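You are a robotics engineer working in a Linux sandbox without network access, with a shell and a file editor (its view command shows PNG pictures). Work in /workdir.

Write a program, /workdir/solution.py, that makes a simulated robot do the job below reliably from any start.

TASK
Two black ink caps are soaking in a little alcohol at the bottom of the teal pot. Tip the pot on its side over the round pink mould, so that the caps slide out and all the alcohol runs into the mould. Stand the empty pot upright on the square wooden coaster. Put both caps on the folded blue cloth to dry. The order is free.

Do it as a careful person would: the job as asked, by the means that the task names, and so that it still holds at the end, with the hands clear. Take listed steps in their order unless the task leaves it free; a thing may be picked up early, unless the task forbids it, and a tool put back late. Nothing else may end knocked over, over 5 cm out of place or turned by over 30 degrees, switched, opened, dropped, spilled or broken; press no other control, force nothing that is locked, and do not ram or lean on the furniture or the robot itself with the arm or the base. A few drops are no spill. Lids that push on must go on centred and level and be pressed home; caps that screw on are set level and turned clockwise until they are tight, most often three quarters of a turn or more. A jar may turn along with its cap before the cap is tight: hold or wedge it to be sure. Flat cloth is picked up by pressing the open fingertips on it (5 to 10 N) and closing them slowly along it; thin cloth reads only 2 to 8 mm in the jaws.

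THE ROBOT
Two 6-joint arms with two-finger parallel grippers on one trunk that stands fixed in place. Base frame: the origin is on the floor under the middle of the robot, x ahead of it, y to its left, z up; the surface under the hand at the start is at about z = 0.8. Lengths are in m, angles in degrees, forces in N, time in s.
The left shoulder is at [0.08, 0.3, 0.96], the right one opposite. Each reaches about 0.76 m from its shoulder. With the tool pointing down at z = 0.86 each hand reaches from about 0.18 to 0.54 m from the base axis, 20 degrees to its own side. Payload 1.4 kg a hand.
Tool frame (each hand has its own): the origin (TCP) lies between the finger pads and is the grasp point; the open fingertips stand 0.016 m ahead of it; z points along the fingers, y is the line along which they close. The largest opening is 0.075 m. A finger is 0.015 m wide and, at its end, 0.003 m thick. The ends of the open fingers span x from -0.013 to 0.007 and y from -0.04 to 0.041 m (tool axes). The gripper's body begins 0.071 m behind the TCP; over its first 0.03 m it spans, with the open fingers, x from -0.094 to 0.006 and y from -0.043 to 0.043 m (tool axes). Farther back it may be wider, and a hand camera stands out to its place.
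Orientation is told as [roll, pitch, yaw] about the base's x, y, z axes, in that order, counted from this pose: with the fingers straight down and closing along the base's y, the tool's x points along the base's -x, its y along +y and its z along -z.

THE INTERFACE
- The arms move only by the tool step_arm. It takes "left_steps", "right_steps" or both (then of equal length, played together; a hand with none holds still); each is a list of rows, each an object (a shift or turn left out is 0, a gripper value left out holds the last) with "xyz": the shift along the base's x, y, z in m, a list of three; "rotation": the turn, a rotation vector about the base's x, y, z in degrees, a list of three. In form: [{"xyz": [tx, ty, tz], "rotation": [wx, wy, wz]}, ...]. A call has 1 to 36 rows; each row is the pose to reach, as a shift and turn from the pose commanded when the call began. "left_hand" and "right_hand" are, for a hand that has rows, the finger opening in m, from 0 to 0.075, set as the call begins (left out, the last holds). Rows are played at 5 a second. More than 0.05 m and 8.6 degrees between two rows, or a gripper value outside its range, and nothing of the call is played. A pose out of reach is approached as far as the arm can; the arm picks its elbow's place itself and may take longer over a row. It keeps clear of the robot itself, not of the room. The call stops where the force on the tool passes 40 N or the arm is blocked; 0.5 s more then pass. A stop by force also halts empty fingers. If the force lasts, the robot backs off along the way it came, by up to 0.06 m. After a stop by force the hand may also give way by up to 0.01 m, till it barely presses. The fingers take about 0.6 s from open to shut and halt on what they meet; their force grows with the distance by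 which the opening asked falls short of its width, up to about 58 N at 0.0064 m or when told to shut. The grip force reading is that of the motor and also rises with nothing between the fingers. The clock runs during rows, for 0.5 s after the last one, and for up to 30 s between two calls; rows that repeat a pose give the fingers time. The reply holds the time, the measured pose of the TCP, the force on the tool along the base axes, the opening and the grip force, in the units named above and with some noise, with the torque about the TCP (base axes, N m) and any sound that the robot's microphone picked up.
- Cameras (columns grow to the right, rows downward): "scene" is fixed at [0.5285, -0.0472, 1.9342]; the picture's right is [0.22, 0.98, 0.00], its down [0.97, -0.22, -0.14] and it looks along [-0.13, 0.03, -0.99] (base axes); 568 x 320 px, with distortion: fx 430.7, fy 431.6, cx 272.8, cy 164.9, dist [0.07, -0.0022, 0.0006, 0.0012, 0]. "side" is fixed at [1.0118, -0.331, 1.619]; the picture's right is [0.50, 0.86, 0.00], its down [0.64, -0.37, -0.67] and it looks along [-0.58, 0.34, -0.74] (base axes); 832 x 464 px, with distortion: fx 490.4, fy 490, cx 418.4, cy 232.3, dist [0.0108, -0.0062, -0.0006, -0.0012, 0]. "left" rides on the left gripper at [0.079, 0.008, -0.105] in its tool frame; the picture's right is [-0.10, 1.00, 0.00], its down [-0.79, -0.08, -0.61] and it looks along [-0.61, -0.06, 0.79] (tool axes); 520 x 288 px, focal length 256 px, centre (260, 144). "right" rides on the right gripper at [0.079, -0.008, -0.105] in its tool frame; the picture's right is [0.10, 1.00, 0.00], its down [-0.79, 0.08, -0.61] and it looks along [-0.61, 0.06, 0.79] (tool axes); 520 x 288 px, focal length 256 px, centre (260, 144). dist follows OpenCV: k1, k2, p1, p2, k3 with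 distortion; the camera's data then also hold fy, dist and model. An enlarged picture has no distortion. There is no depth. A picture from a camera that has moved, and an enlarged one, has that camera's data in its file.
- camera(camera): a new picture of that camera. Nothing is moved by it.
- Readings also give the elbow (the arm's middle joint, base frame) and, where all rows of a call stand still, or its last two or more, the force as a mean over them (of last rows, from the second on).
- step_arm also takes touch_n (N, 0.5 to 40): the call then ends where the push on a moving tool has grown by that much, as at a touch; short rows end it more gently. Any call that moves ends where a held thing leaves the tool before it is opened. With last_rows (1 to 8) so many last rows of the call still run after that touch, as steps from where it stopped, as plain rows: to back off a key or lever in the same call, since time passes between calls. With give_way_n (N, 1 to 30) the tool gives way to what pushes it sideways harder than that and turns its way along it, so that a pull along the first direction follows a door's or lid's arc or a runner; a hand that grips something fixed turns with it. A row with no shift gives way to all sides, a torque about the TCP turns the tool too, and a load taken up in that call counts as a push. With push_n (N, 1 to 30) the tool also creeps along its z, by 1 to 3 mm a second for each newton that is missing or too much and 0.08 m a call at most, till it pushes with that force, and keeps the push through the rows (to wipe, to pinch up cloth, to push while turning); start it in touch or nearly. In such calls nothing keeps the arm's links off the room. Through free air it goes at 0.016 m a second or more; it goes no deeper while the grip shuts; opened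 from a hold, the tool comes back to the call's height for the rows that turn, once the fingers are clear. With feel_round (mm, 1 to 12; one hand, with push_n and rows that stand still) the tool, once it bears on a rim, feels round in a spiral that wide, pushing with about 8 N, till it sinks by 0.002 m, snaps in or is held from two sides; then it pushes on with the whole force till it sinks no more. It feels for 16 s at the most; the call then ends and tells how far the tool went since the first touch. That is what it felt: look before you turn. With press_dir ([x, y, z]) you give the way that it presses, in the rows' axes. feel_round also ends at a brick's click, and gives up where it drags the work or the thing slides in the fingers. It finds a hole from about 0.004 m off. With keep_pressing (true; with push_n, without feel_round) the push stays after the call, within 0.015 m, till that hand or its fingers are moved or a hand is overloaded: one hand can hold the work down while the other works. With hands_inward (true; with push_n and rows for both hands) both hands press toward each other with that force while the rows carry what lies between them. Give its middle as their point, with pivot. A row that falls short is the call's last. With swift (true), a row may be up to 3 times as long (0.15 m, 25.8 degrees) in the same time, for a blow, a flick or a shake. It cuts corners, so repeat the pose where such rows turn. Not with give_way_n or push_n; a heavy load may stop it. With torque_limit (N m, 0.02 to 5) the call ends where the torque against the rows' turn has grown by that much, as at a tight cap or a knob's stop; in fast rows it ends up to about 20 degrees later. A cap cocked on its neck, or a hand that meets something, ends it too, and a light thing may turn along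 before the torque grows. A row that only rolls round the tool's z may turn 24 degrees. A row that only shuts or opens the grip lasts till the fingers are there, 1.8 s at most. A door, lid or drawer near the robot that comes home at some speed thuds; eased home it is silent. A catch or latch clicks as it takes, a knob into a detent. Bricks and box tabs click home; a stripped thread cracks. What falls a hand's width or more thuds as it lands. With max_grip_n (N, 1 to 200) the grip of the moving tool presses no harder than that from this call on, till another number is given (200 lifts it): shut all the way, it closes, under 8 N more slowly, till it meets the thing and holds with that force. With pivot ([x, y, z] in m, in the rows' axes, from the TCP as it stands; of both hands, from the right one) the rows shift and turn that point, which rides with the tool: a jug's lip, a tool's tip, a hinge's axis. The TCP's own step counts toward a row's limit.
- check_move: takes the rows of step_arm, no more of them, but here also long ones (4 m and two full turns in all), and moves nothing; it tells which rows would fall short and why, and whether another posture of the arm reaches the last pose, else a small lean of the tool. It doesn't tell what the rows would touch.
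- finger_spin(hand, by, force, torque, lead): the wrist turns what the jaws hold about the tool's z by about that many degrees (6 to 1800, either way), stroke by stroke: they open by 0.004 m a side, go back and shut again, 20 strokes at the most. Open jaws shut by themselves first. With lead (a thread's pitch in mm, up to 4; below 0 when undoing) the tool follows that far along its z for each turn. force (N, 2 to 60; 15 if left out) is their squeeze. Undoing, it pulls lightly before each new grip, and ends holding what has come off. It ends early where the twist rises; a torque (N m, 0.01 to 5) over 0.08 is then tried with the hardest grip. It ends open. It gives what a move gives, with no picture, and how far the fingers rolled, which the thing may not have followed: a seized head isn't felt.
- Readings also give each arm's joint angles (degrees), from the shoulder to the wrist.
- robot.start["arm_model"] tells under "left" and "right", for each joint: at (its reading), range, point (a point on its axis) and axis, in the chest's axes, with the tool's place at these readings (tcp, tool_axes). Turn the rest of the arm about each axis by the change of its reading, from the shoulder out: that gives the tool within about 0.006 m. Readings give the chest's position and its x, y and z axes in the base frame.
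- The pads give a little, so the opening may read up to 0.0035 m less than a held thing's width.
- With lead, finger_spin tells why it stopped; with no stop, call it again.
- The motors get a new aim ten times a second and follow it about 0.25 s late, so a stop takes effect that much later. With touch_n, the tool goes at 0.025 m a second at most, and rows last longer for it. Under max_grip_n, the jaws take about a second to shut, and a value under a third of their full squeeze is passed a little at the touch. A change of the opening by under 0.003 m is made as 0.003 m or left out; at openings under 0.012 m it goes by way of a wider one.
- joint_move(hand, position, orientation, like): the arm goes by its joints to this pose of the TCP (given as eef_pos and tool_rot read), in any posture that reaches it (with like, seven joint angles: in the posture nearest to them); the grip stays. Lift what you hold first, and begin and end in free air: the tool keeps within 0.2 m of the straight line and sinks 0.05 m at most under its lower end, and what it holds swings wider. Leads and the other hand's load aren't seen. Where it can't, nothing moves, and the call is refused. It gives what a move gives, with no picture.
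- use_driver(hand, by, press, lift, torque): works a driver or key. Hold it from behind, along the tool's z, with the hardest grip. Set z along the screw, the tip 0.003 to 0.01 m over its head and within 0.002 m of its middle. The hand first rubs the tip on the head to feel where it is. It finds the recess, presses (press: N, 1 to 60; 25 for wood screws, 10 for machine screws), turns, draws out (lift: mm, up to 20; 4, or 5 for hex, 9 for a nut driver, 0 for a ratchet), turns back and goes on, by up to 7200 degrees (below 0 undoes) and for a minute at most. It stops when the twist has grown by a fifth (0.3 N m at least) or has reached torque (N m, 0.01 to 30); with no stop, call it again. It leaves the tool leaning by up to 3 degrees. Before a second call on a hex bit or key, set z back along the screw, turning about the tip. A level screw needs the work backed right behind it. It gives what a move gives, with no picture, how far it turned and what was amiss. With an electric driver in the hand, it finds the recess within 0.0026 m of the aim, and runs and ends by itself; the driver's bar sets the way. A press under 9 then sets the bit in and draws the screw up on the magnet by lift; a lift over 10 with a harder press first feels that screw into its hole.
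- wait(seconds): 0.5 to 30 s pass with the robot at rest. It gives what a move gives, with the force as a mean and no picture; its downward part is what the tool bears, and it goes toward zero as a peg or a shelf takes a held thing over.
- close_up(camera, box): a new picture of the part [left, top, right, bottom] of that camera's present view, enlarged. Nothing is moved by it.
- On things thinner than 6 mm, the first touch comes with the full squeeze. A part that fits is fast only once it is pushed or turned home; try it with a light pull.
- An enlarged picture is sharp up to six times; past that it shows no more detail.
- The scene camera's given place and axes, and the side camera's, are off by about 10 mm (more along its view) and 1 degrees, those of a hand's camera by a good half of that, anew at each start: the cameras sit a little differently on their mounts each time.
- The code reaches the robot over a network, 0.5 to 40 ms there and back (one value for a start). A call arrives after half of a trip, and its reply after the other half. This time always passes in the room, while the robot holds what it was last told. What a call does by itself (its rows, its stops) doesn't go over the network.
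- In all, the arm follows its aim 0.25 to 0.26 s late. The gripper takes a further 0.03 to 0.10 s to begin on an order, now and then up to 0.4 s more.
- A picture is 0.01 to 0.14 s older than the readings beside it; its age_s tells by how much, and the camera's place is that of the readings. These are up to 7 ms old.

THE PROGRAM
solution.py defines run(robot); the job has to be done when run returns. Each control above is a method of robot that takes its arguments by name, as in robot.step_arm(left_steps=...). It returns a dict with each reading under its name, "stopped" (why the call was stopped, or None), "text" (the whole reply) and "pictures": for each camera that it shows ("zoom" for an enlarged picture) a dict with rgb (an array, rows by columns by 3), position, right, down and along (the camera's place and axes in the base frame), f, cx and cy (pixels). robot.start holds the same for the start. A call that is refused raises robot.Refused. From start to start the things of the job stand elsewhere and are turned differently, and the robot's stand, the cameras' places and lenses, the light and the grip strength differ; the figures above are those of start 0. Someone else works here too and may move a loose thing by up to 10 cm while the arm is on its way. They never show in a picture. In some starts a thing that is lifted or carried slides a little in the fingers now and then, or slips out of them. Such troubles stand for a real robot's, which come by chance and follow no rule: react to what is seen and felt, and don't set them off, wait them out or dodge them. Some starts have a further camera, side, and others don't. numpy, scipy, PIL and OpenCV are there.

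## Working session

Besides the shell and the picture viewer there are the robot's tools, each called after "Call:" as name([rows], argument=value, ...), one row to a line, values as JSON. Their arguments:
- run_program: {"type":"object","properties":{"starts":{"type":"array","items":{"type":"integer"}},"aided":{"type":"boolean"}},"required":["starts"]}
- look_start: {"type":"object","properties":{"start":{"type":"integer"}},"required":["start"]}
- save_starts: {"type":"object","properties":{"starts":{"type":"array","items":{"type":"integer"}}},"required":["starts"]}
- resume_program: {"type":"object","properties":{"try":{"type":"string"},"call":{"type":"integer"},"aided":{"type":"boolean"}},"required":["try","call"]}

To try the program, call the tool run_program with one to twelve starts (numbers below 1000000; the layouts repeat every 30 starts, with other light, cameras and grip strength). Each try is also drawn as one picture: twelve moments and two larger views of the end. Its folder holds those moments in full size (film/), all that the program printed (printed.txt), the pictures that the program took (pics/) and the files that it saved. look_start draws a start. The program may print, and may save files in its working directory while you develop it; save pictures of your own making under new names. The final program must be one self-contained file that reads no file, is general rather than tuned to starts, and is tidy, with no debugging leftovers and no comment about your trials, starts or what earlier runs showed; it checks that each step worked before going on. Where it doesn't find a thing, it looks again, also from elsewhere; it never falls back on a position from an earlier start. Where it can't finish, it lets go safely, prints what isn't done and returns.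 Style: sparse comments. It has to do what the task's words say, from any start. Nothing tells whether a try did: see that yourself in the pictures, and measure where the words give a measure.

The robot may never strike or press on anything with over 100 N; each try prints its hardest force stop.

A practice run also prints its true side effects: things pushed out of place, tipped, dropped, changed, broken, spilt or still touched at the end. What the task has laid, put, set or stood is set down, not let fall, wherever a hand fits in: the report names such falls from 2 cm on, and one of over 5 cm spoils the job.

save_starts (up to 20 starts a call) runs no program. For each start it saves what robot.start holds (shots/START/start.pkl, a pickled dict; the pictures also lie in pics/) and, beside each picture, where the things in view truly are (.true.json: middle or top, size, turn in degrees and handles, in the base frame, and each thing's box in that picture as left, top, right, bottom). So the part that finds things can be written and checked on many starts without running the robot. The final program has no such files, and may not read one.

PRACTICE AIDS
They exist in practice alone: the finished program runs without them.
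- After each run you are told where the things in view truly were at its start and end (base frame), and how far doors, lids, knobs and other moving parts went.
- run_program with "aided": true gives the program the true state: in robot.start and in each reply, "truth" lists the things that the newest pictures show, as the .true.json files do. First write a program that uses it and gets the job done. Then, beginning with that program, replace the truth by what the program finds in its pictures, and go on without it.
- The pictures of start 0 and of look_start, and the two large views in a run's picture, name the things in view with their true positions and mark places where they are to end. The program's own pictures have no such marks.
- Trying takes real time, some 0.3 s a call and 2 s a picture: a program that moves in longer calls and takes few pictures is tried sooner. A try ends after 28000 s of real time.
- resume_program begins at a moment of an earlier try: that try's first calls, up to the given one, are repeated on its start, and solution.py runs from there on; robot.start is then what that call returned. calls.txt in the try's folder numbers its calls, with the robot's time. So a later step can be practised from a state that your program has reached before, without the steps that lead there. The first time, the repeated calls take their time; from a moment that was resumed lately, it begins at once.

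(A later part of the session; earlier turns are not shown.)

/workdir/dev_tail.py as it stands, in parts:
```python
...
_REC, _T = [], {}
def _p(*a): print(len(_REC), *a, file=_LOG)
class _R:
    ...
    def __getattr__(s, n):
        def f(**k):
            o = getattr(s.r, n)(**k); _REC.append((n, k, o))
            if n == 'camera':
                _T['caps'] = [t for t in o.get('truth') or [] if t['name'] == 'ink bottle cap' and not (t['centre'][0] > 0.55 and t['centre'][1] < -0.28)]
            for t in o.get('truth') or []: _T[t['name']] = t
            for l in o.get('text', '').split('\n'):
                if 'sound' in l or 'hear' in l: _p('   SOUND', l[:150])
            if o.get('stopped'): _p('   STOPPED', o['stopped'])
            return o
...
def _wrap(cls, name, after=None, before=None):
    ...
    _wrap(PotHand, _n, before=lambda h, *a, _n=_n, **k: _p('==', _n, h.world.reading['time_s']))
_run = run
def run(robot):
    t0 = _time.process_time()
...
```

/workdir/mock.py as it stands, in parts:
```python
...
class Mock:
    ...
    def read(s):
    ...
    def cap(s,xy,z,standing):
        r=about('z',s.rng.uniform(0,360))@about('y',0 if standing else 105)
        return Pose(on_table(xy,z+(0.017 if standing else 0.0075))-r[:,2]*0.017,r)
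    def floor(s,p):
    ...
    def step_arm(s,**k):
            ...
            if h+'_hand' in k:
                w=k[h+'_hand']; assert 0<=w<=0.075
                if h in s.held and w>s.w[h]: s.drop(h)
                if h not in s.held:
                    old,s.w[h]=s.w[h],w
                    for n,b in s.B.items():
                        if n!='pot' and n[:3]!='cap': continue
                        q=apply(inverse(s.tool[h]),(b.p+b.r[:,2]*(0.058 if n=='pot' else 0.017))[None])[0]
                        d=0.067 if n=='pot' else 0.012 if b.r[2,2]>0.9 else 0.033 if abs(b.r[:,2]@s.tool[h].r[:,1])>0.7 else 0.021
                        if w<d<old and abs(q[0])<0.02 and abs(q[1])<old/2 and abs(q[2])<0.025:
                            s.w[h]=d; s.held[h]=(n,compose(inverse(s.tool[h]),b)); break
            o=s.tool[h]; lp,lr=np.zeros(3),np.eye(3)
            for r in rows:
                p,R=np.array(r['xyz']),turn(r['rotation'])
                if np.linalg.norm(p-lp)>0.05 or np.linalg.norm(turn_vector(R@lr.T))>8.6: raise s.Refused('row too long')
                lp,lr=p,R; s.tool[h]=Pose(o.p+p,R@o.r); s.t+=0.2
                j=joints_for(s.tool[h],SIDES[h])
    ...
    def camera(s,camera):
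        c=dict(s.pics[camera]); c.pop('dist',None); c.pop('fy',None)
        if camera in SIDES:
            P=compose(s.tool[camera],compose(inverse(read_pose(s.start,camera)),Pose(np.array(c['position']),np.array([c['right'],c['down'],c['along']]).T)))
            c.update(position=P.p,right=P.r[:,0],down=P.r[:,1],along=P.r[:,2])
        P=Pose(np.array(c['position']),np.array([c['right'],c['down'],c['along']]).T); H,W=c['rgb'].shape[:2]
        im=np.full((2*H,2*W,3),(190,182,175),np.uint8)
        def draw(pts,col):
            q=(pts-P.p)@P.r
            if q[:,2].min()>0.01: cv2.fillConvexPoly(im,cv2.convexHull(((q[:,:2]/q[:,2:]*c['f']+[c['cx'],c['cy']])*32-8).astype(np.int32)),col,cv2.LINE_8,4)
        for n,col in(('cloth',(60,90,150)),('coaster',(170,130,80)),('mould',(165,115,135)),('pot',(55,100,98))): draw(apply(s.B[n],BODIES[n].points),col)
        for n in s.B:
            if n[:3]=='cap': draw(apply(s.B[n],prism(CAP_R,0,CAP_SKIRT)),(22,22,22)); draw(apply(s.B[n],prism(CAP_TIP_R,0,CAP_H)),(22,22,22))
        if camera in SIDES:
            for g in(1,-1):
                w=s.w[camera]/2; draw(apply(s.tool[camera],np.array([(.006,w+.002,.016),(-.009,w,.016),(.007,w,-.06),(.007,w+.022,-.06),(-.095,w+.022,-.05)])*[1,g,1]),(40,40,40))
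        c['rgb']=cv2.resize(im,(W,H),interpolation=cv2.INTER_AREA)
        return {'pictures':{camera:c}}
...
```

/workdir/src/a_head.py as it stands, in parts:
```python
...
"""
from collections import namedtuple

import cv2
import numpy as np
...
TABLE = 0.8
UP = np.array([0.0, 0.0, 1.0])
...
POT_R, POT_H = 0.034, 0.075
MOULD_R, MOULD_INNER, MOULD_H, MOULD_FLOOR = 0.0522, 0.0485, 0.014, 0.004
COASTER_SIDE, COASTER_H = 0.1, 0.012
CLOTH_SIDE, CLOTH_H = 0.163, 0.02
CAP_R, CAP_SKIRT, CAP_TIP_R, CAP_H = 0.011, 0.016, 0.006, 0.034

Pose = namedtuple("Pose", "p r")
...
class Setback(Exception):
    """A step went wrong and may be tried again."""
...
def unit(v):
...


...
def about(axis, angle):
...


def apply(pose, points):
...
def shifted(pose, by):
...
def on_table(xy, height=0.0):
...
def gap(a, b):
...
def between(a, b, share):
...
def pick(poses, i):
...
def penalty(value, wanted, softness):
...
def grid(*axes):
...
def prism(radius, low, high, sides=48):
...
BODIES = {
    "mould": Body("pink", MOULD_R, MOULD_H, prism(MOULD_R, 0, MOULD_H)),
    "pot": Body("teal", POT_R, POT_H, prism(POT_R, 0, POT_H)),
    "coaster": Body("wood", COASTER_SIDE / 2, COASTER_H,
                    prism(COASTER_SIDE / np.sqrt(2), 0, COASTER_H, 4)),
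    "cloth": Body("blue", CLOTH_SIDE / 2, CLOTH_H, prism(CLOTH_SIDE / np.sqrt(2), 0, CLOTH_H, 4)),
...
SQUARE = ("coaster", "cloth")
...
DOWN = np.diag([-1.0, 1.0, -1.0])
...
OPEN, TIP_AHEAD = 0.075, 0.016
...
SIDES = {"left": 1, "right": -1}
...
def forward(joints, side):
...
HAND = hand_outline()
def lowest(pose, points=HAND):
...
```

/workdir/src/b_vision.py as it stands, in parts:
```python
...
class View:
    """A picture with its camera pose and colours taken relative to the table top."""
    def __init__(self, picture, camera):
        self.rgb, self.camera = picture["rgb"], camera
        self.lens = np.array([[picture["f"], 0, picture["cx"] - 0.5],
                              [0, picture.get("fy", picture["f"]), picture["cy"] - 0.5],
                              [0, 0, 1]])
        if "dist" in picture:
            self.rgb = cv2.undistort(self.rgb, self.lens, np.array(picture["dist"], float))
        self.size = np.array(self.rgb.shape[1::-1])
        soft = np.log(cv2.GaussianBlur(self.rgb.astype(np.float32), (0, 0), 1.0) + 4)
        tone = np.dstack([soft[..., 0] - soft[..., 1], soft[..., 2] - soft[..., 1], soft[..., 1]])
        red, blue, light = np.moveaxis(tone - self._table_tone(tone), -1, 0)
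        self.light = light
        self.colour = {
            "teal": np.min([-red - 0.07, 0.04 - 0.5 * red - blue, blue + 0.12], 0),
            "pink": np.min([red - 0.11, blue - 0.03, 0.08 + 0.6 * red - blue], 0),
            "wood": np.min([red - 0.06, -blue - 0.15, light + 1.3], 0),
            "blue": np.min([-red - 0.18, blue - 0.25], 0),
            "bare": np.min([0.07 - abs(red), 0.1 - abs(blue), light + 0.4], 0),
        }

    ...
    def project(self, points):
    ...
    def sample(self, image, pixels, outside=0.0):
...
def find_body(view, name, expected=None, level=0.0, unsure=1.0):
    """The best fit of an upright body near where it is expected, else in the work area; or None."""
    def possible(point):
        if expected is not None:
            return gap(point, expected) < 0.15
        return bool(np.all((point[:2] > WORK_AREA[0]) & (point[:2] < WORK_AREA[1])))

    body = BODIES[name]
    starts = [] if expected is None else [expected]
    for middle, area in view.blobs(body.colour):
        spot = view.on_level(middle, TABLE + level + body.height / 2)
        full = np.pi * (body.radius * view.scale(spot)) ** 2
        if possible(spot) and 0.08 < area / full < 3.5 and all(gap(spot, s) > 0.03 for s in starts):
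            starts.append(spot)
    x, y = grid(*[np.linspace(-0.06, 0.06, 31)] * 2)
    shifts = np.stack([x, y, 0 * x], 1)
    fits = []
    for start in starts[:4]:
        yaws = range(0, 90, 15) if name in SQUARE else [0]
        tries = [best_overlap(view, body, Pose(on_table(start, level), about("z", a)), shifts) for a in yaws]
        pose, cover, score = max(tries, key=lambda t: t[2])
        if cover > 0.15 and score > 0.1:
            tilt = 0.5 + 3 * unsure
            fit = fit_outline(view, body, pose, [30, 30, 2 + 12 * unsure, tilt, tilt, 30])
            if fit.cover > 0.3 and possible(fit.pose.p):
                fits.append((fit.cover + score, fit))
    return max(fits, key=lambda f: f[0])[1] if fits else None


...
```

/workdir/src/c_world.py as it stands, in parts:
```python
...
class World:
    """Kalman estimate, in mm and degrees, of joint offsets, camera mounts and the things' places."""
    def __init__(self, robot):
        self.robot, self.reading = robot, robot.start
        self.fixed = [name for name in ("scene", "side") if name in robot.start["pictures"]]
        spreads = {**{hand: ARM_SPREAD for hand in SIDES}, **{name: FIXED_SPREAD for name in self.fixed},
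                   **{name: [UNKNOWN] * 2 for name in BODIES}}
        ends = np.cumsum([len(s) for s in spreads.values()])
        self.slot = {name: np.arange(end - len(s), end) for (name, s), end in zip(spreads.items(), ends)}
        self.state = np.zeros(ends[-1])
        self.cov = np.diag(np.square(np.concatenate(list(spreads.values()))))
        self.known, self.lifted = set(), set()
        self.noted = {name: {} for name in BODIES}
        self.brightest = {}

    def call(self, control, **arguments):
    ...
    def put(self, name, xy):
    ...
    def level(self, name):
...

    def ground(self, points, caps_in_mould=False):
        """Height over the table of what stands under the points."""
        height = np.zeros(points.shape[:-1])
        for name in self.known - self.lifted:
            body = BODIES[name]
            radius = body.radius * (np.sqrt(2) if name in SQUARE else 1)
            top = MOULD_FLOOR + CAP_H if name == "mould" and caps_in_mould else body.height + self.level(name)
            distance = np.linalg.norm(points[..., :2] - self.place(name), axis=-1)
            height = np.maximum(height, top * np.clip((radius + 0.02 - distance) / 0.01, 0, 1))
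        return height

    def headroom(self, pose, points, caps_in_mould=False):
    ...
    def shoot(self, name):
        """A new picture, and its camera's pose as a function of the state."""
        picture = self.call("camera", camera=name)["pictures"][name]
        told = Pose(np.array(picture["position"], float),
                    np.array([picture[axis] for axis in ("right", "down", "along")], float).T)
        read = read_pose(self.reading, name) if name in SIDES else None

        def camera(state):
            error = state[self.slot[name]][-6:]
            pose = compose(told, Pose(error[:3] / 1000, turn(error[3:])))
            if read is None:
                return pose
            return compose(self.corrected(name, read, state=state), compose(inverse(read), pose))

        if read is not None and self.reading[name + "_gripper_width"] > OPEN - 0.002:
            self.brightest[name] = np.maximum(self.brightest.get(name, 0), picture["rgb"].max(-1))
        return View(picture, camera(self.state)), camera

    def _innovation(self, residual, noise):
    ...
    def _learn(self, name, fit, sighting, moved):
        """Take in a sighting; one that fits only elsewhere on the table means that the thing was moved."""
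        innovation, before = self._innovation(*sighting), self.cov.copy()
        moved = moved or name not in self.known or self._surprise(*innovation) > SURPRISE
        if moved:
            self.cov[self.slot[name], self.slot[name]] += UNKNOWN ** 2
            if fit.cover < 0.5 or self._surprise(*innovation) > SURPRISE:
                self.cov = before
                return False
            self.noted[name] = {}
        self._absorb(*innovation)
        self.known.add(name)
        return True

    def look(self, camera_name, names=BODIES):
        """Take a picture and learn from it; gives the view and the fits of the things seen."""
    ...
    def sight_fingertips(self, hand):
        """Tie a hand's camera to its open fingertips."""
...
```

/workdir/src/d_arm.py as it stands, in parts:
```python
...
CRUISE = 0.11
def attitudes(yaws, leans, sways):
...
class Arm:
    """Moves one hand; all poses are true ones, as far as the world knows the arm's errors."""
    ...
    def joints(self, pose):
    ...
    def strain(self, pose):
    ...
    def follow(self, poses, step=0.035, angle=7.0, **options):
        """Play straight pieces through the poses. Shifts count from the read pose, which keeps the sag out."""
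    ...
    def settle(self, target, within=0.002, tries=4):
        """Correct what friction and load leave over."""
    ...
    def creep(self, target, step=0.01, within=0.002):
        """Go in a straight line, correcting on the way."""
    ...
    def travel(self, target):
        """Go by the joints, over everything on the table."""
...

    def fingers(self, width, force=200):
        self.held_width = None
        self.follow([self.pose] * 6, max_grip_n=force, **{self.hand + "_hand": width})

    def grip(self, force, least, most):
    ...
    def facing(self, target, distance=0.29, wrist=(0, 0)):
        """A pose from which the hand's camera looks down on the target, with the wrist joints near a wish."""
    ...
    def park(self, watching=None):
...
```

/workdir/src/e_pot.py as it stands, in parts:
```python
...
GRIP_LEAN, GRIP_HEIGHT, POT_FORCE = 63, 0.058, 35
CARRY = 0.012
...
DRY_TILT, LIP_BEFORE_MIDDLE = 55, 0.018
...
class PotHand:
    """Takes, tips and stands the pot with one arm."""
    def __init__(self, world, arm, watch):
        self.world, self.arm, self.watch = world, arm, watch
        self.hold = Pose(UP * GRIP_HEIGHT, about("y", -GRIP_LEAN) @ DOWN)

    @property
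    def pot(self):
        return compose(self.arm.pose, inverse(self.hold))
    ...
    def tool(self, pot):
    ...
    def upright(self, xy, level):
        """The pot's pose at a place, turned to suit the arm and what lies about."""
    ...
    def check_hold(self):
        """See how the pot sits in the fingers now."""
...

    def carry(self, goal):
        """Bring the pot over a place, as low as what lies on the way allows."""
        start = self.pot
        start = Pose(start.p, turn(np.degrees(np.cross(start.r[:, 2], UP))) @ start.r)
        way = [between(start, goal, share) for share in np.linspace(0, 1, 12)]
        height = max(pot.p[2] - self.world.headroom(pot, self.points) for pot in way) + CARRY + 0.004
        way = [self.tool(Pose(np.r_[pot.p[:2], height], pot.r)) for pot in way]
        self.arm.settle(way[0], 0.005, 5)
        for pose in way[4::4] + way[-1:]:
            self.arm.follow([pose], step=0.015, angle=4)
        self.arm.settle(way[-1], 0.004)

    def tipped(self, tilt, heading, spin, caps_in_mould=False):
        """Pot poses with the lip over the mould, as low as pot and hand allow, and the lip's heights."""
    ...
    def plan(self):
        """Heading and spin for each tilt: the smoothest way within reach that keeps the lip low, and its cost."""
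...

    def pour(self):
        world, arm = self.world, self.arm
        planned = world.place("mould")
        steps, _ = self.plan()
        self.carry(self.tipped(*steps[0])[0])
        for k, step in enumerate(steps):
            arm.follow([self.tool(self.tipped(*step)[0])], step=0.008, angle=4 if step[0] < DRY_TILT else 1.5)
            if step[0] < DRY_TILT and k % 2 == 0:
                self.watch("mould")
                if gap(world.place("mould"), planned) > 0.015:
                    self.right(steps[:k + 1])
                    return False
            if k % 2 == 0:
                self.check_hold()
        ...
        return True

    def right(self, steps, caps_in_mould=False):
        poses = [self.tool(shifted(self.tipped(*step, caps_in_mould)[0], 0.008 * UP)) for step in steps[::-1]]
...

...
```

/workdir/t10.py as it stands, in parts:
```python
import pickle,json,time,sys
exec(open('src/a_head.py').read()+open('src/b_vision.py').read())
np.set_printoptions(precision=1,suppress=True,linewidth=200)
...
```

View /workdir/pics/a.png

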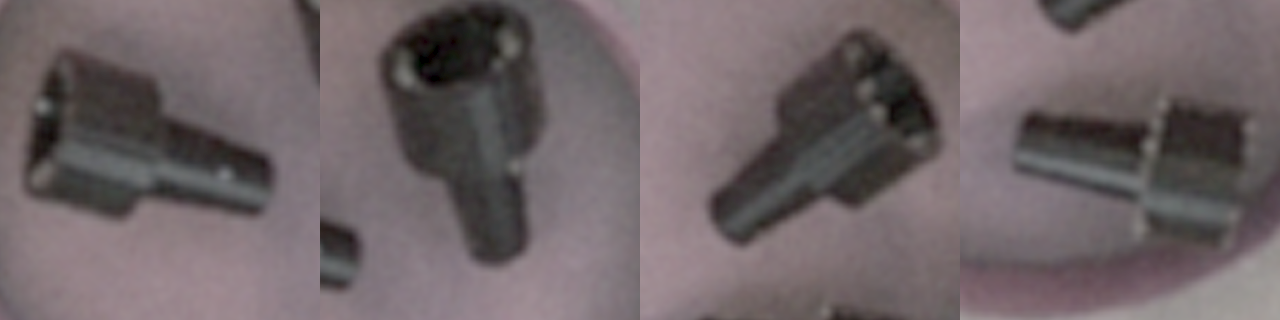

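```bash
cd /workdir && python3 - <<'E'
s=open('src/a_head.py').read()
s=s.replace('CAP_R, CAP_SKIRT, CAP_TIP_R, CAP_H = 0.011, 0.016, 0.006, 0.034','CAP_R, CAP_SKIRT, NOZZLE_R, CAP_TIP_R, CAP_H = 0.0107, 0.014, 0.006, 0.0045, 0.034')
open('src/a_head.py','w').write(s)
s=open('src/b_vision.py').read()
s=s.replace('''        self.light = light
''','''        self.light = light
        self.black = np.clip((-0.95 - light - 2 * np.maximum(red, blue).clip(0, 0.6)) / 0.25, -1, 1)
''')
open('src/b_vision.py','w').write(s)
s=open('src/c_world.py').read()
s=s.replace('''        if read is not None and self.reading[name + "_gripper_width"] > OPEN - 0.002:
            self.brightest[name] = np.maximum(self.brightest.get(name, 0), picture["rgb"].max(-1))
        return View(picture, camera(self.state)), camera
''','''        view = View(picture, camera(self.state))
        if read is not None and self.reading[name + "_gripper_width"] > OPEN - 0.002:
            brightest = self.brightest[name] = np.maximum(self.brightest.get(name, 0), view.rgb.max(-1))
            hand = (brightest < 0.55 * np.percentile(brightest, 60)).astype(np.uint8)
            view.black[cv2.dilate(hand, np.ones((5, 5))) > 0] = 0
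        return view, camera
''')
s=s.replace('''        self.known.add(name)
        return True
''','''        self.known.add(name)
        self.axes[name] = fit.pose.r[:2, :2]
        return True
''')
s=s.replace("        self.brightest = {}\n","        self.axes, self.brightest = {}, {}\n")
s=s.replace('''    def ground(self''','''    def inset(self, name, points):
        """How far points lie inside a thing's outline, seen from above."""
        offset = points[..., :2] - self.place(name)
        reach = abs(offset @ self.axes[name]).max(-1) if name in SQUARE else np.linalg.norm(offset, axis=-1)
        return BODIES[name].radius - reach

    def floor(self, points):
        """Height over the table at which a cap comes to rest."""
        tops = {"mould": MOULD_FLOOR, "cloth": CLOTH_H, "coaster": COASTER_H}
        return np.max([top * (self.inset(name, points) > 0) for name, top in tops.items()], 0)

    def ground(self''')
s=s.replace('''            body = BODIES[name]
            radius = body.radius * (np.sqrt(2) if name in SQUARE else 1)
            top = MOULD_FLOOR + CAP_H if name == "mould" and caps_in_mould else body.height + self.level(name)
            distance = np.linalg.norm(points[..., :2] - self.place(name), axis=-1)
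            height = np.maximum(height, top * np.clip((radius + 0.02 - distance) / 0.01, 0, 1))
''','''            top = MOULD_FLOOR + CAP_H if name == "mould" and caps_in_mould else BODIES[name].height + self.level(name)
            height = np.maximum(height, top * np.clip(2 + self.inset(name, points) / 0.01, 0, 1))
''')
open('src/c_world.py','w').write(s)
E
cat > src/b_vision2.py <<'E'


# A cap is (x, y, z, yaw, tilt): the place of its middle and the way its nozzle points.
CAP_PARTS = [prism(CAP_R, 0, CAP_SKIRT, 14) - UP * CAP_H / 2,
             np.vstack([prism(NOZZLE_R, CAP_SKIRT, CAP_SKIRT, 5), prism(CAP_TIP_R, CAP_H, CAP_H, 8)]) - UP * CAP_H / 2]
CAP_RESTS = [(0.0096, yaw, 105.0) for yaw in range(0, 360, 20)] + [(CAP_H / 2, 0, 0.0)]


def cap_pose(cap):
    return Pose(cap[..., :3], about("z", cap[..., 3]) @ about("y", cap[..., 4]))


class CapFinder:
    """Explains the black patches around a place by up to two caps, in all the views at once."""

    def __init__(self, views, middle, radius):
        self.views, self.middle, self.radius = views, middle, radius
        self.boxes, gains = [], []
        for view in views:
            pixels = view.project(middle + prism(radius + 0.02, -0.01, 0.04, 12))
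            low = np.clip(pixels.min(0), 0, view.size - 2).astype(int)
            high = np.clip(pixels.max(0), low + 2, view.size).astype(int)
            self.boxes.append((low, high))
            gains.append(view.black[low[1]:high[1], low[0]:high[0]].ravel())
        self.gain = np.concatenate(gains).astype(np.float32)

    def mask(self, cap, grow=1.0):
        pose, masks = cap_pose(cap), []
        for view, (low, high) in zip(self.views, self.boxes):
            mask = np.zeros((high - low)[::-1], np.uint8)
            for part in CAP_PARTS:
                pixels = (view.project(apply(pose, grow * part)) - low) * 16
                cv2.fillConvexPoly(mask, cv2.convexHull(pixels.astype(np.int32)), 255, cv2.LINE_AA, 4)
            masks.append(mask.ravel())
        return (np.concatenate(masks) / np.float32(255)) ** 3

    def guesses(self, floor, count=240):
        x, y = grid(*[np.arange(-self.radius, self.radius + 0.001, 0.003)] * 2)
        spots = (self.middle + np.stack([x, y, 0 * x], 1))[np.hypot(x, y) < self.radius]
        spots[:, 2] = TABLE + floor(spots)
        inner = np.vstack([part[::2] * 0.85 for part in CAP_PARTS] + [np.outer(np.linspace(-0.014, 0.014, 8), UP)])
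        caps = np.vstack([np.column_stack([spots + UP * z, np.tile([yaw, tilt], (len(spots), 1))])
                          for z, yaw, tilt in CAP_RESTS])
        points = apply(cap_pose(caps), inner)
        score = np.mean([view.sample(view.black, view.project(points)).mean(1) for view in self.views], 0)
        best = np.argsort(-score)[:4 * count]
        best = best[score[best] > -0.1]
        crowd = np.tril(np.linalg.norm(caps[best, None, :2] - caps[best, :2], axis=-1) < 0.007).sum(1)
        return caps[best[np.argsort(crowd, kind="stable")[:count]]]

    def refine(self, cap, others, free):
        """Pattern search; free lets the cap lean on something."""
        gain = self.gain * (1 - np.max([self.mask(other) for other in others] or [0], 0))
        rest, area = cap.copy(), self.mask(cap).sum()
        steps = np.diag([0.002, 0.002, 0.002, 8, 8])[[0, 1, 3, 2, 4] if free else [0, 1, 3]]

        def value(c):
            return self.mask(c) @ gain - 0.02 * area * (abs(c[2] - rest[2]) / 0.004 + abs(c[4] - rest[4]) / 12)

        best = value(cap)
        for scale in (1, 1, 1, 0.5, 0.5, 0.5, 0.25, 0.25):
            for step in np.vstack([steps, -steps]) * scale:
                while (trial := value(cap + step)) > best:
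                    best, cap = trial, cap + step
        return cap

    def quality(self, cap, others):
        """Near 1 where the outline is black within and clear all round."""
        mask, free = self.mask(cap), 1 - np.max([self.mask(other, 1.2) for other in others] or [0], 0)
        ring = np.maximum(self.mask(cap, 1.6) - self.mask(cap, 1.2), 0) * free
        return mask @ self.gain / max(mask.sum(), 1) - ring @ self.gain.clip(0) / max(ring.sum(), 1)

    def find(self, floor):
        guesses = self.guesses(floor)
        if not len(guesses):
            return []
        masks = np.array([self.mask(cap) for cap in guesses])
        alone = masks @ self.gain
        together = alone[:, None] + alone - (masks * np.maximum(self.gain, 0)) @ masks.T
        together[np.linalg.norm(guesses[:, None, :3] - guesses[:, :3], axis=-1) < 0.012] = -np.inf
        pair = np.unravel_index(together.argmax(), together.shape)
        two = together[pair] > alone.max() + 0.15 * masks[alone.argmax()].sum()
        caps = list(guesses[list(pair) if two else [alone.argmax()]])
        for free in (False, len(self.views) > 1):
            for i, cap in enumerate(caps):
                caps[i] = self.refine(cap, caps[:i] + caps[i + 1:], free)
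        return [cap for i, cap in enumerate(caps) if self.quality(cap, caps[:i] + caps[i + 1:]) > 0.3]
E
cat > src/f_caps.py <<'E'


# ---------------------------------------------------------------- the caps

CAP_FORCE, HOVER = 9, 0.05
PAD = np.array([-0.002, 0.0, TIP_AHEAD - 0.008])
# Place along the cap from its middle, width there, whether the jaws close along the axis, handicap.
CAP_HOLDS = [(-0.009, 2 * CAP_R, False, 0.0), (0.009, 0.011, False, 1.0), (0.0, CAP_H, True, 2.0)]
PICKS = attitudes(np.arange(-180, 180, 7.5), np.arange(-10, 46, 9.0), np.arange(-21, 22, 7.0))
Pick = namedtuple("Pick", "cost room pose opening width")


def finger_points(opening, width):
    """Both fingers' lower parts, open and on their way in."""
    one = [(x, half + thick * t, TIP_AHEAD - up) for half in (opening / 2, width / 2)
           for up, back, thick in ((0, -0.011, 0.003), (0.01, -0.018, 0.005), (0.022, -0.028, 0.008))
           for x in np.linspace(back, 0.007, 3) for t in (0, 1)]
    return np.vstack([one, np.multiply(one, [1, -1, 1])])


def distance_to_cap(points, cap):
    pose = cap_pose(cap)
    along = (points - pose.p) @ pose.r[:, 2]
    radial = np.linalg.norm(points - pose.p - along[..., None] * pose.r[:, 2], axis=-1)
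    skirt = np.hypot((radial - CAP_R).clip(0), (abs(along + (CAP_H - CAP_SKIRT) / 2) - CAP_SKIRT / 2).clip(0))
    return np.minimum(skirt, np.hypot((radial - NOZZLE_R).clip(0), (abs(along) - CAP_H / 2).clip(0)))


class CapHand:
    """Finds the caps and moves them to the cloth with one arm."""

    def __init__(self, world, arm, watch):
        self.world, self.arm, self.watch = world, arm, watch
        self.lead = None

    def find(self, middle, radius, distance=0.24):
        """The caps around a place, or around the thing of that name, seen from two sides."""
        def target():
            xy = self.world.place(middle) if isinstance(middle, str) else middle
            return on_table(xy, self.world.floor(np.asarray(xy)))

        views = []
        for _ in range(4):
            aimed = target()
            self.arm.travel(self.arm.facing(aimed, distance, (0, -45 if len(views) else 45)))
            view = self.world.look(self.arm.hand)[0]
            views = views + [view] if gap(aimed, target()) < 0.012 else []
            if len(views) == 2:
                return CapFinder(views, target(), radius).find(self.world.floor)
        raise Setback("things keep moving")

    def room(self, points, others):
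        """Clearance of finger points from the mould's rim and from other caps."""
        radial = abs(self.world.inset("mould", points) - (MOULD_R - MOULD_INNER) / 2) - (MOULD_R - MOULD_INNER) / 2
        above = points[..., 2] - TABLE - MOULD_H
        rim = np.hypot(radial.clip(0), above.clip(0)) + np.minimum(np.maximum(radial, above), 0)
        return np.min([rim] + [distance_to_cap(points, other) + 0.002 for other in others], 0).min(-1)

    def best_pick(self, cap, others, turns=PICKS):
        world, pose = self.world, cap_pose(cap)
        axis, floor = pose.r[:, 2], TABLE + world.floor(pose.p)
        picks = []
        for place, width, lengthwise, handicap in CAP_HOLDS:
            slant = np.degrees(np.arcsin(abs(turns[..., 1] @ unit(axis * [1, 1, not lengthwise])).clip(0, 1)))
            slant = 90 - slant if lengthwise else slant
            usable = (slant < 26) & (abs(axis[2]) < 0.6 or not lengthwise)
            if not usable.any():
                continue
            r, slant = turns[usable], slant[usable]
            opening = width + 0.013
            fingers = finger_points(opening, width)
            outward = np.sign(r[..., 0] @ np.r_[pose.p[:2] - world.place("mould"), 0])
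            for aside in (0, 0.0025, 0.005):
                poses = Pose(pose.p + place * axis - r @ PAD - (aside * outward)[:, None] * r[..., 0], r)
                raised = np.maximum(floor + 0.003 - TABLE - lowest(poses, fingers), 0)
                poses = shifted(poses, -(raised / -r[:, 2, 2])[:, None] * r[..., 2])
                way = np.vstack([fingers, fingers[:6] - UP * 0.008, fingers[36:42] - UP * 0.008])
                room = self.room(apply(poses, way), others)
                cost = (handicap + np.square(slant / 14) + np.square(aside / 0.003) + np.square(raised / 0.0025)
                        + np.square(r[:, 2, 1] / 0.2) + np.square(r[:, 2, 0] / 0.6) + penalty(room, 0.005, 0.0012)
                        + self.arm.strain(poses) + self.arm.strain(shifted(poses, -HOVER * r[..., 2]))
                        + penalty(world.headroom(poses, HAND[HAND[:, 2] < -0.03]), 0.01, 0.003))
                i = cost.argmin()
                picks.append(Pick(cost[i], room[i], pick(poses, i), opening, width))
        return min(picks, key=lambda p: p.cost)

    def hover_over(self, pose, cap, others):
        """Look at the caps from just over the grasp; gives them as they are seen from there."""
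        arm = self.arm
        hover = shifted(pose, -HOVER * pose.r[:, 2])
        arm.travel(hover)
        arm.settle(hover, 0.003)
        finder = CapFinder([self.world.look(arm.hand)[0]], cap[:3], 0.05)
        others = [finder.refine(other, [cap], False) for other in others]
        seen = finder.refine(cap, others, False)
        if finder.quality(seen, others) < 0.25 or gap(seen, cap) > 0.012:
            raise Setback("the cap is not where it was")
        return seen, others

    def take(self, caps):
        """Pick up the cap that is easier to get at; gives it as it lay, or None if it had to be freed first."""
        arm = self.arm
        choices = [(cap, [other for other in caps if other is not cap]) for cap in caps]
        chosen, (cap, others) = min(((self.best_pick(*c), c) for c in choices), key=lambda p: p[0].cost)
        if chosen.room < 0.001 and self.world.inset("mould", cap[:3]) > 0:
            return self.rake(cap, others)
        cap, others = self.hover_over(chosen.pose, cap, others)
        chosen = self.best_pick(cap, others, about("z", np.arange(-6, 7, 3.0)) @ chosen.pose.r)
        self.descend(chosen.pose, chosen.opening)
        if not arm.grip(CAP_FORCE, 0.004, chosen.opening - 0.003):
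            raise Setback("the fingers missed the cap")
        self.lead = cap
        return cap

    def descend(self, pose, opening):
        arm = self.arm
        arm.fingers(opening)
        arm.creep(shifted(pose, -0.024 * pose.r[:, 2]), within=0.0012)
        arm.creep(pose, step=0.005, within=0.0012)

    def rake(self, cap, others):
        """Draw a cap off the rim with one of the open fingers."""
        arm, opening = self.arm, 0.04

        def stroke(lying, turns):
            pose = cap_pose(lying)
            skirt = pose.p + CAP_HOLDS[0][0] * pose.r[:, 2]
            inward = unit(np.r_[self.world.place("mould") - skirt[:2], 0])
            poses = Pose(skirt + 0.005 * inward - turns @ PAD, turns)
            lift = MOULD_H + 0.003 - lowest(poses, finger_points(opening, opening))
            poses = shifted(poses, lift[:, None] * UP)
            cost = arm.strain(poses) + np.square(turns[:, 2, 1] / 0.12) - 20 * abs(turns[..., 1] @ inward)
            return pick(poses, cost.argmin()), inward

        pose, _ = stroke(cap, PICKS)
        pose, inward = stroke(self.hover_over(pose, cap, others)[0], pose.r[None])
        self.descend(pose, opening)
        arm.creep(shifted(pose, 0.022 * inward), step=0.005, within=0.003)
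        arm.withdraw()

    def lay(self, cap, laid):
        """Carry the held cap low over to the cloth and set it down there, away from one that lies there."""
        world, arm = self.world, self.arm
        start = arm.pose
        base = cap[2] - TABLE - lowest(cap_pose(cap), np.vstack(CAP_PARTS)) + TABLE - cap[2]
        rise = TABLE + CLOTH_H - (TABLE - base)
        spots = np.array([[0.025, 0], [0, -0.025], [-0.025, 0], [0, 0.025]])
        spot = max(spots, key=lambda s: min([gap(world.place("cloth") + s, other) for other in laid] + [0.06]))

        def goal():
            yaws = np.arange(-180, 180, 6.0)
            r = about("z", yaws)
            poses = Pose(np.r_[world.place("cloth") + spot, cap[2] + rise] + r @ (start.p - cap[:3]), r @ start.r)
            cost = arm.strain(poses) + np.square((arm.joints(poses) - arm.joints(start)) / 60).sum(1)
            cost += penalty(self.room(apply(poses, finger_points(0.045, 0.02)), laid), 0.01, 0.003)
            return pick(poses, cost.argmin())

        above = UP * 0.018
        arm.creep(shifted(start, UP * (rise + 0.018)), step=0.012, within=0.004)
        for _ in range(3):
            aimed, pose = world.place("cloth"), goal()
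            arm.glide(shifted(pose, above))
            self.watch("cloth")
            if gap(aimed, world.place("cloth")) < 0.015:
                break
        arm.creep(pose, step=0.006)
        arm.fingers(min(arm.width + 0.014, OPEN))
        self.lead = pose.p
        arm.withdraw()
E
python3 - <<'E'
s=open('/workdir/src/f_caps.py').read()
s=s.replace('''        base = cap[2] - TABLE - lowest(cap_pose(cap), np.vstack(CAP_PARTS)) + TABLE - cap[2]
        rise = TABLE + CLOTH_H - (TABLE - base)
''','''        rise = CLOTH_H - max(lowest(cap_pose(cap), np.vstack(CAP_PARTS)), world.floor(cap[:3]))
''').replace("        self.lead = cap\n","").replace("        self.lead = pose.p\n","").replace("        self.lead = None\n","")
open('/workdir/src/f_caps.py','w').write(s)
s=open('/workdir/src/d_arm.py').read()
s=s.replace('''    def fingers(self''','''    def glide(self, target):
        """Go level at the present height, the wrist turning the way that its joints allow."""
        start, end = self.pose, self.joints(target)
        for share in (0.25, 0.5, 0.75, 1.0):
            r = forward(self.joints(start) * (1 - share) + end * share, self.side).r
            self.follow([Pose(between(start, target, share).p, r)], step=0.02, angle=6)
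        self.settle(target, 0.003)

    def withdraw(self):
        """Draw empty fingers back the way they point, then open them."""
        self.creep(shifted(self.pose, -0.045 * self.pose.r[:, 2]), step=0.016, within=0.01)
        self.fingers(OPEN)

    def fingers(self''')
open('/workdir/src/d_arm.py','w').write(s)
s=open('/workdir/src/e_pot.py').read()
a=s.index('    def pour(self)');b=s.index('    def right(self')
s=s[:a]+'''    def pour(self, caps_in_mould):
        """Tip the pot out and right it again; False if the mould was moved before anything could run."""
        world, arm = self.world, self.arm
        planned = world.place("mould")
        steps = self.plan()[0]
        self.carry(self.tipped(*steps[0])[0], caps_in_mould)
        for k, step in enumerate(steps):
            dry = step[0] < DRY_TILT
            arm.follow([self.tool(self.tipped(*step, caps_in_mould)[0])], step=0.008, angle=4 if dry else 1.5)
            self.tilted = steps[:k + 1]
            if dry and k % 2 == 0:
                self.watch("mould")
                if gap(world.place("mould"), planned) > 0.015:
                    self.right(planned)
                    return False
            if k % 2 == 0:
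                self.check_hold()
            arm.settle(self.tool(self.tipped(*step, caps_in_mould)[0]), 0.004, 2)
        world.call("wait", seconds=2)
        arm.creep(self.tool(shifted(self.tipped(*steps[-1], True)[0], 0.01 * UP)), within=0.005)
        world.call("wait", seconds=1)
        self.right(planned)
        return True

    def right(self, around):
        """Go back through the tilts, clear of caps that stand in the mould."""
        offset = np.r_[around - self.world.place("mould"), 0.008]
        poses = [self.tool(shifted(self.tipped(*step, True)[0], offset)) for step in self.tilted[::-1]]
        for i in range(0, len(poses), 3):
            self.arm.follow(poses[i:i + 3], step=0.015, angle=5)
        self.tilted = []

    def stand(self, xy, level):
        """Set the pot down at the place that it hangs over, and draw the hand back."""
        arm = self.arm
        self.check_hold()
        pot = self.upright(xy, level)
        arm.creep(self.tool(shifted(pot, 0.005 * UP)), step=0.008)
        for _ in range(5):
            height = self.pot.p[2]
            arm.follow([self.tool(shifted(pot, -0.004 * UP))], step=0.003)
            if self.pot.p[2] > height - 0.001 and height < pot.p[2] + 0.007:
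                return self.let_go()
        raise Setback("the pot does not come to stand")

    def let_go(self):
        arm = self.arm
        if "pot" in self.world.lifted:
            self.world.put("pot", self.pot.p)
        arm.fingers(OPEN)
        self.world.lifted.discard("pot")
        back = -unit(arm.pose.r[:, 2] * [1, 1, 0])
        arm.creep(shifted(arm.pose, 0.06 * back + 0.025 * UP), step=0.022, within=0.01)
'''
s=s.replace('''about("y", -GRIP_LEAN) @ DOWN)

''','''about("y", -GRIP_LEAN) @ DOWN)
        self.tilted = []

''')
s=s.replace('def carry(self, goal):','def carry(self, goal, caps_in_mould):').replace('self.world.headroom(pot, self.points) for pot in way) + CARRY + 0.004','self.world.headroom(pot, self.points, caps_in_mould) for pot in way) + CARRY + 0.004')
open('/workdir/src/e_pot.py','w').write(s)
E
cat > src/g_job.py <<'E'


# ---------------------------------------------------------------- the job

SEARCH_SPOTS = [(0.45, 0.05), (0.45, -0.25), (0.42, 0.3), (0.55, -0.1), (0.55, 0.18), (0.33, -0.1), (0.33, 0.18)]


class Job:
    def __init__(self, robot):
        self.world = World(robot)
        self.arms = {hand: Arm(self.world, hand) for hand in SIDES}
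        self.pot_hands = {hand: PotHand(self.world, arm, self.watch) for hand, arm in self.arms.items()}
        self.cap_hand = CapHand(self.world, self.arms["left"], self.watch)
        self.active, self.holder = None, None
        self.pours, self.emptied, self.stood, self.laid = 0, False, False, []
        self.home, self.lost_at = None, None

    def use(self, hand, watching=None):
        """Give the table to one hand; the other one stands by."""
        other = "left" if hand == "right" else "right"
        if watching is not None or self.active == other:
            self.arms[other].park(None if watching is None else on_table(self.world.place(watching)))
        self.active = hand
        return self.arms[hand]

    def overview(self, names=BODIES):
        return {name: fit for camera in self.world.fixed for name, fit in self.world.look(camera, names)[1].items()}

    def watch(self, name):
        hand = "left" if name == "cloth" or self.active == "right" else "right"
        return {**self.world.look(hand, [name])[1], **self.overview([name])}

    def locate(self, name):
        """Make sure of a thing's place, from the fixed cameras or else with the hands'."""
        world = self.world
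        if name in self.overview():
            return
        spots = ([world.place(name)] if name in world.known else []) + SEARCH_SPOTS
        for spot in spots:
            arm = self.use("left" if spot[1] > 0.1 else "right")
            arm.travel(arm.facing(on_table(spot), 0.36))
            if name in world.look(arm.hand)[1]:
                return
            world.known.discard(name)
        raise Setback(f"the {name} is not to be seen")

    def prepare(self):
        """Find everything, and learn each arm's errors from views of the mould."""
        world = self.world
        for arm in self.arms.values():
            arm.park()
        self.overview()
        for name in BODIES:
            if name not in world.known:
                self.locate(name)
        for hand in SIDES:
            arm = self.use(hand)
            for wrist in ((0, 0), (30, 60), (-30, -60)):
                arm.travel(arm.facing(on_table(world.place("mould")), wrist=wrist))
                self.overview()
                world.look(hand)
            world.sight_fingertips(hand)
        self.home = world.place("pot")

    def hold_pot(self, hand, watching):
        if self.holder not in (None, hand):
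            self.put_pot_aside()
        self.use(hand, watching)
        if self.holder is None:
            self.locate("pot")
            self.use(hand)
            self.pot_hands[hand].take()
            self.holder, self.stood = hand, False
        return self.pot_hands[hand]

    def put_pot_aside(self):
        world, hand = self.world, self.pot_hands[self.holder]
        spots = self.home + np.column_stack(grid(*[np.linspace(-0.1, 0.1, 11)] * 2))
        free = -np.max([world.inset(name, spots) for name in ("mould", "coaster", "cloth")], 0)
        spot = spots[(np.linalg.norm(spots - self.home, axis=1) / 0.05 + penalty(free, POT_R + 0.02, 0.005)).argmin()]
        hand.carry(hand.upright(spot, 0.0), self.pours > 0)
        hand.stand(spot, 0.0)
        self.holder = None

    def empty_pot(self):
        lifted, self.world.lifted = self.world.lifted, {"pot"}
        costs = {hand: self.pot_hands[hand].plan()[1] + (hand == "left") * 45 for hand in SIDES}
        self.world.lifted = lifted
        if self.hold_pot(min(costs, key=costs.get), "mould").pour(self.pours > 0 and not self.laid):
            self.pours, self.emptied = self.pours + 1, True

    def stand_pot(self):
        world = self.world
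        if self.holder is None:
            self.locate("coaster")
        hand = self.hold_pot("right" if world.place("coaster")[1] < 0.05 else "left", "coaster")
        aimed = world.place("coaster")
        hand.carry(hand.upright(aimed, COASTER_H), True)
        self.watch("coaster")
        if gap(aimed, world.place("coaster")) < 0.012:
            hand.stand(world.place("coaster"), COASTER_H)
            self.holder = None
            hand.arm.travel(hand.arm.facing(on_table(aimed, 0.03), 0.33))
            self.stood = "pot" in world.look(hand.arm.hand)[1] or "pot" in self.overview()
            self.stood = self.stood and self.pot_centred()

    def pot_centred(self):
        return gap(self.world.place("pot"), self.world.place("coaster")) < 0.014

    def stray_caps(self):
        """Look over the table for a cap that fell or rolled away."""
        world = self.world
        mould, cloth = world.place("mould"), world.place("cloth")
        spots = [(mould + cloth) / 2, mould, cloth] + [mould + 0.13 * np.array(d) for d in ((0, -1), (-1, 0), (1, 0))]
        for spot in ([] if self.lost_at is None else [self.lost_at]) + spots:
            for cap in self.cap_hand.find(spot, 0.13, 0.33, skip="cloth"):
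                caps = self.cap_hand.find(cap[:2], 0.03, skip="cloth")
                if caps:
                    return caps
        return []

    def move_cap(self):
        self.use("left")
        hand = self.cap_hand
        caps = hand.find("mould", MOULD_R) or self.stray_caps()
        if not caps:
            if self.pours >= 3:
                raise Setback("a cap is not to be found")
            self.emptied = False
            return
        cap = hand.take(caps)
        if cap is not None:
            hand.lay(cap, self.laid)
            self.laid = hand.find("cloth", CLOTH_SIDE / 2 + 0.02, 0.28, only="cloth")

    def recover(self):
        """After a setback: keep hold of the pot, and get an empty hand out of the way."""
        if self.active is None:
            return
        arm, hand = self.arms[self.active], self.pot_hands[self.active]
        if self.holder and arm.held_width:
            hand.right(self.world.place("mould"))
            return
        self.holder, self.lost_at, hand.tilted = None, arm.pose.p[:2], []
        if "pot" in self.world.lifted or (arm.pose.r[2, 2] > -0.55 and lowest(arm.pose) < CRUISE / 2):
            hand.let_go()
        elif lowest(arm.pose) < CRUISE / 2:
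            arm.fingers(min(arm.width + 0.012, OPEN))
            arm.withdraw()
        arm.fingers(OPEN)
        arm.park()
        self.overview()

    def next_step(self):
        if self.home is None:
            return self.prepare
        if not self.emptied:
            return self.empty_pot
        if not self.stood:
            return self.stand_pot
        return self.move_cap if len(self.laid) < 2 else None

    def clear_hands(self):
        if self.holder:
            self.put_pot_aside()
        for arm in self.arms.values():
            arm.park()
        self.active = None

    def undone(self):
        tasks = [("the pot is not emptied", self.pours > 0), ("the pot is not on the coaster", self.stood),
                 ("not both caps are on the cloth", len(self.laid) == 2)]
        return [text for text, done in tasks if not done]


def run(robot):
    job, setbacks = Job(robot), 0
    for _ in range(24):
        step = job.next_step()
        if step is None or setbacks > 9:
            break
        try:
            step()
        except (Setback, robot.Refused) as trouble:
            print(f"Setback: {trouble}.")
            setbacks += 1
            with suppress(Setback, robot.Refused):
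                job.recover()
    with suppress(Setback, robot.Refused):
        job.clear_hands()
    print("Not done: " + "; ".join(job.undone()) + "." if job.undone() else "Done.")
E
python3 - <<'E'
s=open('/workdir/src/a_head.py').read()
s=s.replace('from collections import namedtuple\n','from collections import namedtuple\nfrom contextlib import suppress\n')
open('/workdir/src/a_head.py','w').write(s)
s=open('/workdir/src/f_caps.py').read()
s=s.replace('def find(self, middle, radius, distance=0.24):','def find(self, middle, radius, distance=0.24, on_cloth=False):')
s=s.replace('''        """The caps around a place, or around the thing of that name, seen from two sides."""
''','''        """The caps on or off the cloth around a place, or the thing of that name, seen from two sides."""
        def wanted(points):
            return (self.world.inset("cloth", points) > 0.012) == on_cloth

''').replace('.find(self.world.floor)','.find(self.world.floor, wanted)')
open('/workdir/src/f_caps.py','w').write(s)
s=open('/workdir/src/g_job.py').read()
s=s.replace(', skip="cloth"','').replace('only="cloth"','on_cloth=True')
open('/workdir/src/g_job.py','w').write(s)
s=open('/workdir/src/b_vision2.py').read()
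s=s.replace('def guesses(self, floor, count=240)','def guesses(self, floor, wanted, count=240)').replace('''        spots[:, 2] = TABLE + floor(spots)
''','''        spots[:, 2] = TABLE + floor(spots)
        black = np.max([view.sample(view.black, view.project(spots + UP * CAP_R)) for view in self.views], 0)
        spots = spots[wanted(spots) & (black > 0)]
        if not len(spots):
            return []
''').replace('def find(self, floor):\n        guesses = self.guesses(floor)','def find(self, floor, wanted):\n        guesses = self.guesses(floor, wanted)')
open('/workdir/src/b_vision2.py','w').write(s)
s=open('/workdir/dev_tail.py').read()
s=s.replace("_run = run\n","""def _capstr(c):
    t = min(_T.get('caps') or [None], key=lambda t: gap(t['centre'], c) if t else 0)
    return f"{np.r_[c[:3] * 1000, c[3:]].round().astype(int).tolist()}" + (f" true {t['tilt']} d {(c[:3] - t['centre']) * 1000}" if t else '')
_wrap(CapHand, 'find', lambda h, r, *a, **k: _p('caps', a[0], [_capstr(c) for c in r], 'of', [t['centre'] for t in _T.get('caps', [])]))
_wrap(CapHand, 'hover_over', lambda h, r, *a: _p('hover', _capstr(r[0])))
_wrap(CapHand, 'best_pick', lambda h, r, *a: _p('pick cost', round(r.cost, 1), 'room', round(r.room * 1000, 1), 'w', r.width, h.arm.joints(r.pose).round(), 'zrow', r.pose.r[2].round(2).tolist()))
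_wrap(CapFinder, 'quality', lambda h, r, c, *a: _p('  quality', round(float(r), 2), _capstr(c)))
_wrap(Arm, 'grip', lambda a, r, *x: _p('grip', r, round(a.width * 1000, 1), a.world.reading[a.hand + '_gripper_force']))
for _n in ('take', 'rake', 'lay'):
    _wrap(CapHand, _n, before=lambda h, *a, _n=_n, **k: _p('== cap', _n, h.world.reading['time_s']))
_wrap(Job, 'recover', before=lambda j: _p('== recover', _tb.format_exc().strip().split('\\n')[-1][-110:]))
_run = run
""").replace("_T['caps'] = [t for t in o.get('truth') or [] if t['name'] == 'ink bottle cap' and not (t['centre'][0] > 0.55 and t['centre'][1] < -0.28)]","_T['caps'] = [t for t in o.get('truth') or [] if t['name'] == 'ink bottle cap' and t['centre'][2] < 0.865]")
open('/workdir/dev_tail.py','w').write(s)
s=open('/workdir/mock.py').read()
s=s.replace("(0.017 if standing else 0.0075)","(0.017 if standing else 0.0096)").replace("prism(CAP_TIP_R,0,CAP_H)","prism(0.005,0,CAP_H)")
open('/workdir/mock.py','w').write(s)
E
python3 build.py; python3 mock.py 1; grep -Ev ' mv |look|hold' log.txt | cut -c1-170 | tail -32
```

```text
1379 lines
  mock: pot left -4 mm up, from coaster 1
  mock: cap0 left 10 mm up on level 0.02
Setback: the fingers missed the cap.
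  mock: cap1 left 10 mm up on level 0.004
  mock: cap1 left 9 mm up on level 0.02
Done.
calls 149 time 249
122 == cap take 129.40000000000114
122 pick cost 4.2 room 5.5 w 0.0214 [-40.  27. 116.   0.  27. -31.] zrow [-0.69, 0.0, -0.72]
122 pick cost 0.1 room 8.2 w 0.0214 [-33.  45.  78.  58.  -1. -40.] zrow [0.02, 0.0, -1.0]
124   quality 0.86 [398, 54, 813, 10, 105]
124 hover [398, 54, 813, 10, 105]
124 pick cost 0.1 room 9.0 w 0.0214 [-33.  45.  78.  57.  -1. -43.] zrow [0.02, 0.0, -1.0]
134 grip True 21.0 0
134 == cap lay 139.20000000000059
156   quality 0.63 [404, 386, 829, 120, 105]
156 caps cloth ['[404, 386, 829, 120, 105]'] of []
160   quality 0.74 [434, 53, 814, 192, 105]
160 caps mould ['[434, 53, 814, 192, 105]'] of []
160 == cap take 176.19999999999848
160 pick cost 3.7 room 8.5 w 0.011 [-30.  52.  65.  63.  -1. -45.] zrow [0.02, 0.0, -1.0]
162   quality 0.8 [434, 53, 814, 194, 105]
162 hover [434, 53, 814, 194, 105]
162 pick cost 3.7 room 8.0 w 0.011 [-30.  52.  65.  63.  -1. -45.] zrow [0.02, 0.0, -1.0]
172 grip False 21.0 0
172 == recover solution.Setback: the fingers missed the cap
185   quality 0.79 [434, 53, 814, 282, 105]
185 caps mould ['[434, 53, 814, 282, 105]'] of []
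185 == cap take 208.19999999999666
185 pick cost 1.6 room 4.6 w 0.0214 [-34.  45.  77.  53.  -6.  48.] zrow [-0.14, 0.0, -0.99]
187   quality 0.86 [434, 53, 814, 284, 105]
187 hover [434, 53, 814, 284, 105]
187 pick cost 1.2 room 4.9 w 0.0214 [-34.  45.  77.  52.  -6.  45.] zrow [-0.14, 0.0, -0.99]
197 grip True 21.0 0
197 == cap lay 221.7999999999959
220   quality 0.62 [403, 386, 830, 120, 105]
220   quality 0.65 [354, 386, 830, 108, 105]
220 caps cloth ['[403, 386, 830, 120, 105]', '[354, 386, 830, 108, 105]'] of []
222 cpu 50.75313349
```

```bash
cd /workdir && sed -i "s/0.012 if b.r\[2,2\]>0.9 else/0.011 if b.r[2,2]>0.9 or old<0.026 else/" mock.py && wc -l core.py && cat > summ.py <<'E'
import sys,glob,re,numpy as np
for d in sorted(glob.glob(f'runs/{sys.argv[1]}_*'),key=lambda s:int(s.split('start')[1])):
    L=[re.sub(r'\[ +','[',re.sub(' +',' ',l.rstrip())) for l in open(d+'/log.txt')]
    num=lambda s:[float(x) for x in re.findall(r'-?\d+\.?\d*',s)]
    m=None; rel=[]; tl=[]; fails=0
    for l in L:
        k=re.search(r'mould:[\d.]+\[(.*?)\]',l)
        if k: m=np.array(num(k[1]))
        k=re.search(r'hold (\w+) .* tilt ([\d.]+) \((\d+), array\(\[(.*?)\]',l)
        if k:
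            fails+=k[1]=='False'; tl.append(float(k[2])-float(k[3]))
            if float(k[2])>50: rel.append(np.array(num(k[4]))-[*m,0])
    rel=np.array(rel) if rel else np.zeros((1,3))
    print('#',d[5:],'pour err',abs(rel).max(0).round().tolist(),'tilt',round(max(tl or [0],key=abs)),'holdfail',fails,L[-1][:14])
    pat=sys.argv[2] if len(sys.argv)>2 else 'recover|STOP|SOUND|Error|rake|grip|surprise.*True'
    for l in L:
        if re.search(pat,l): print('  ',l[:170])
E
```

```text
1308 core.py
```

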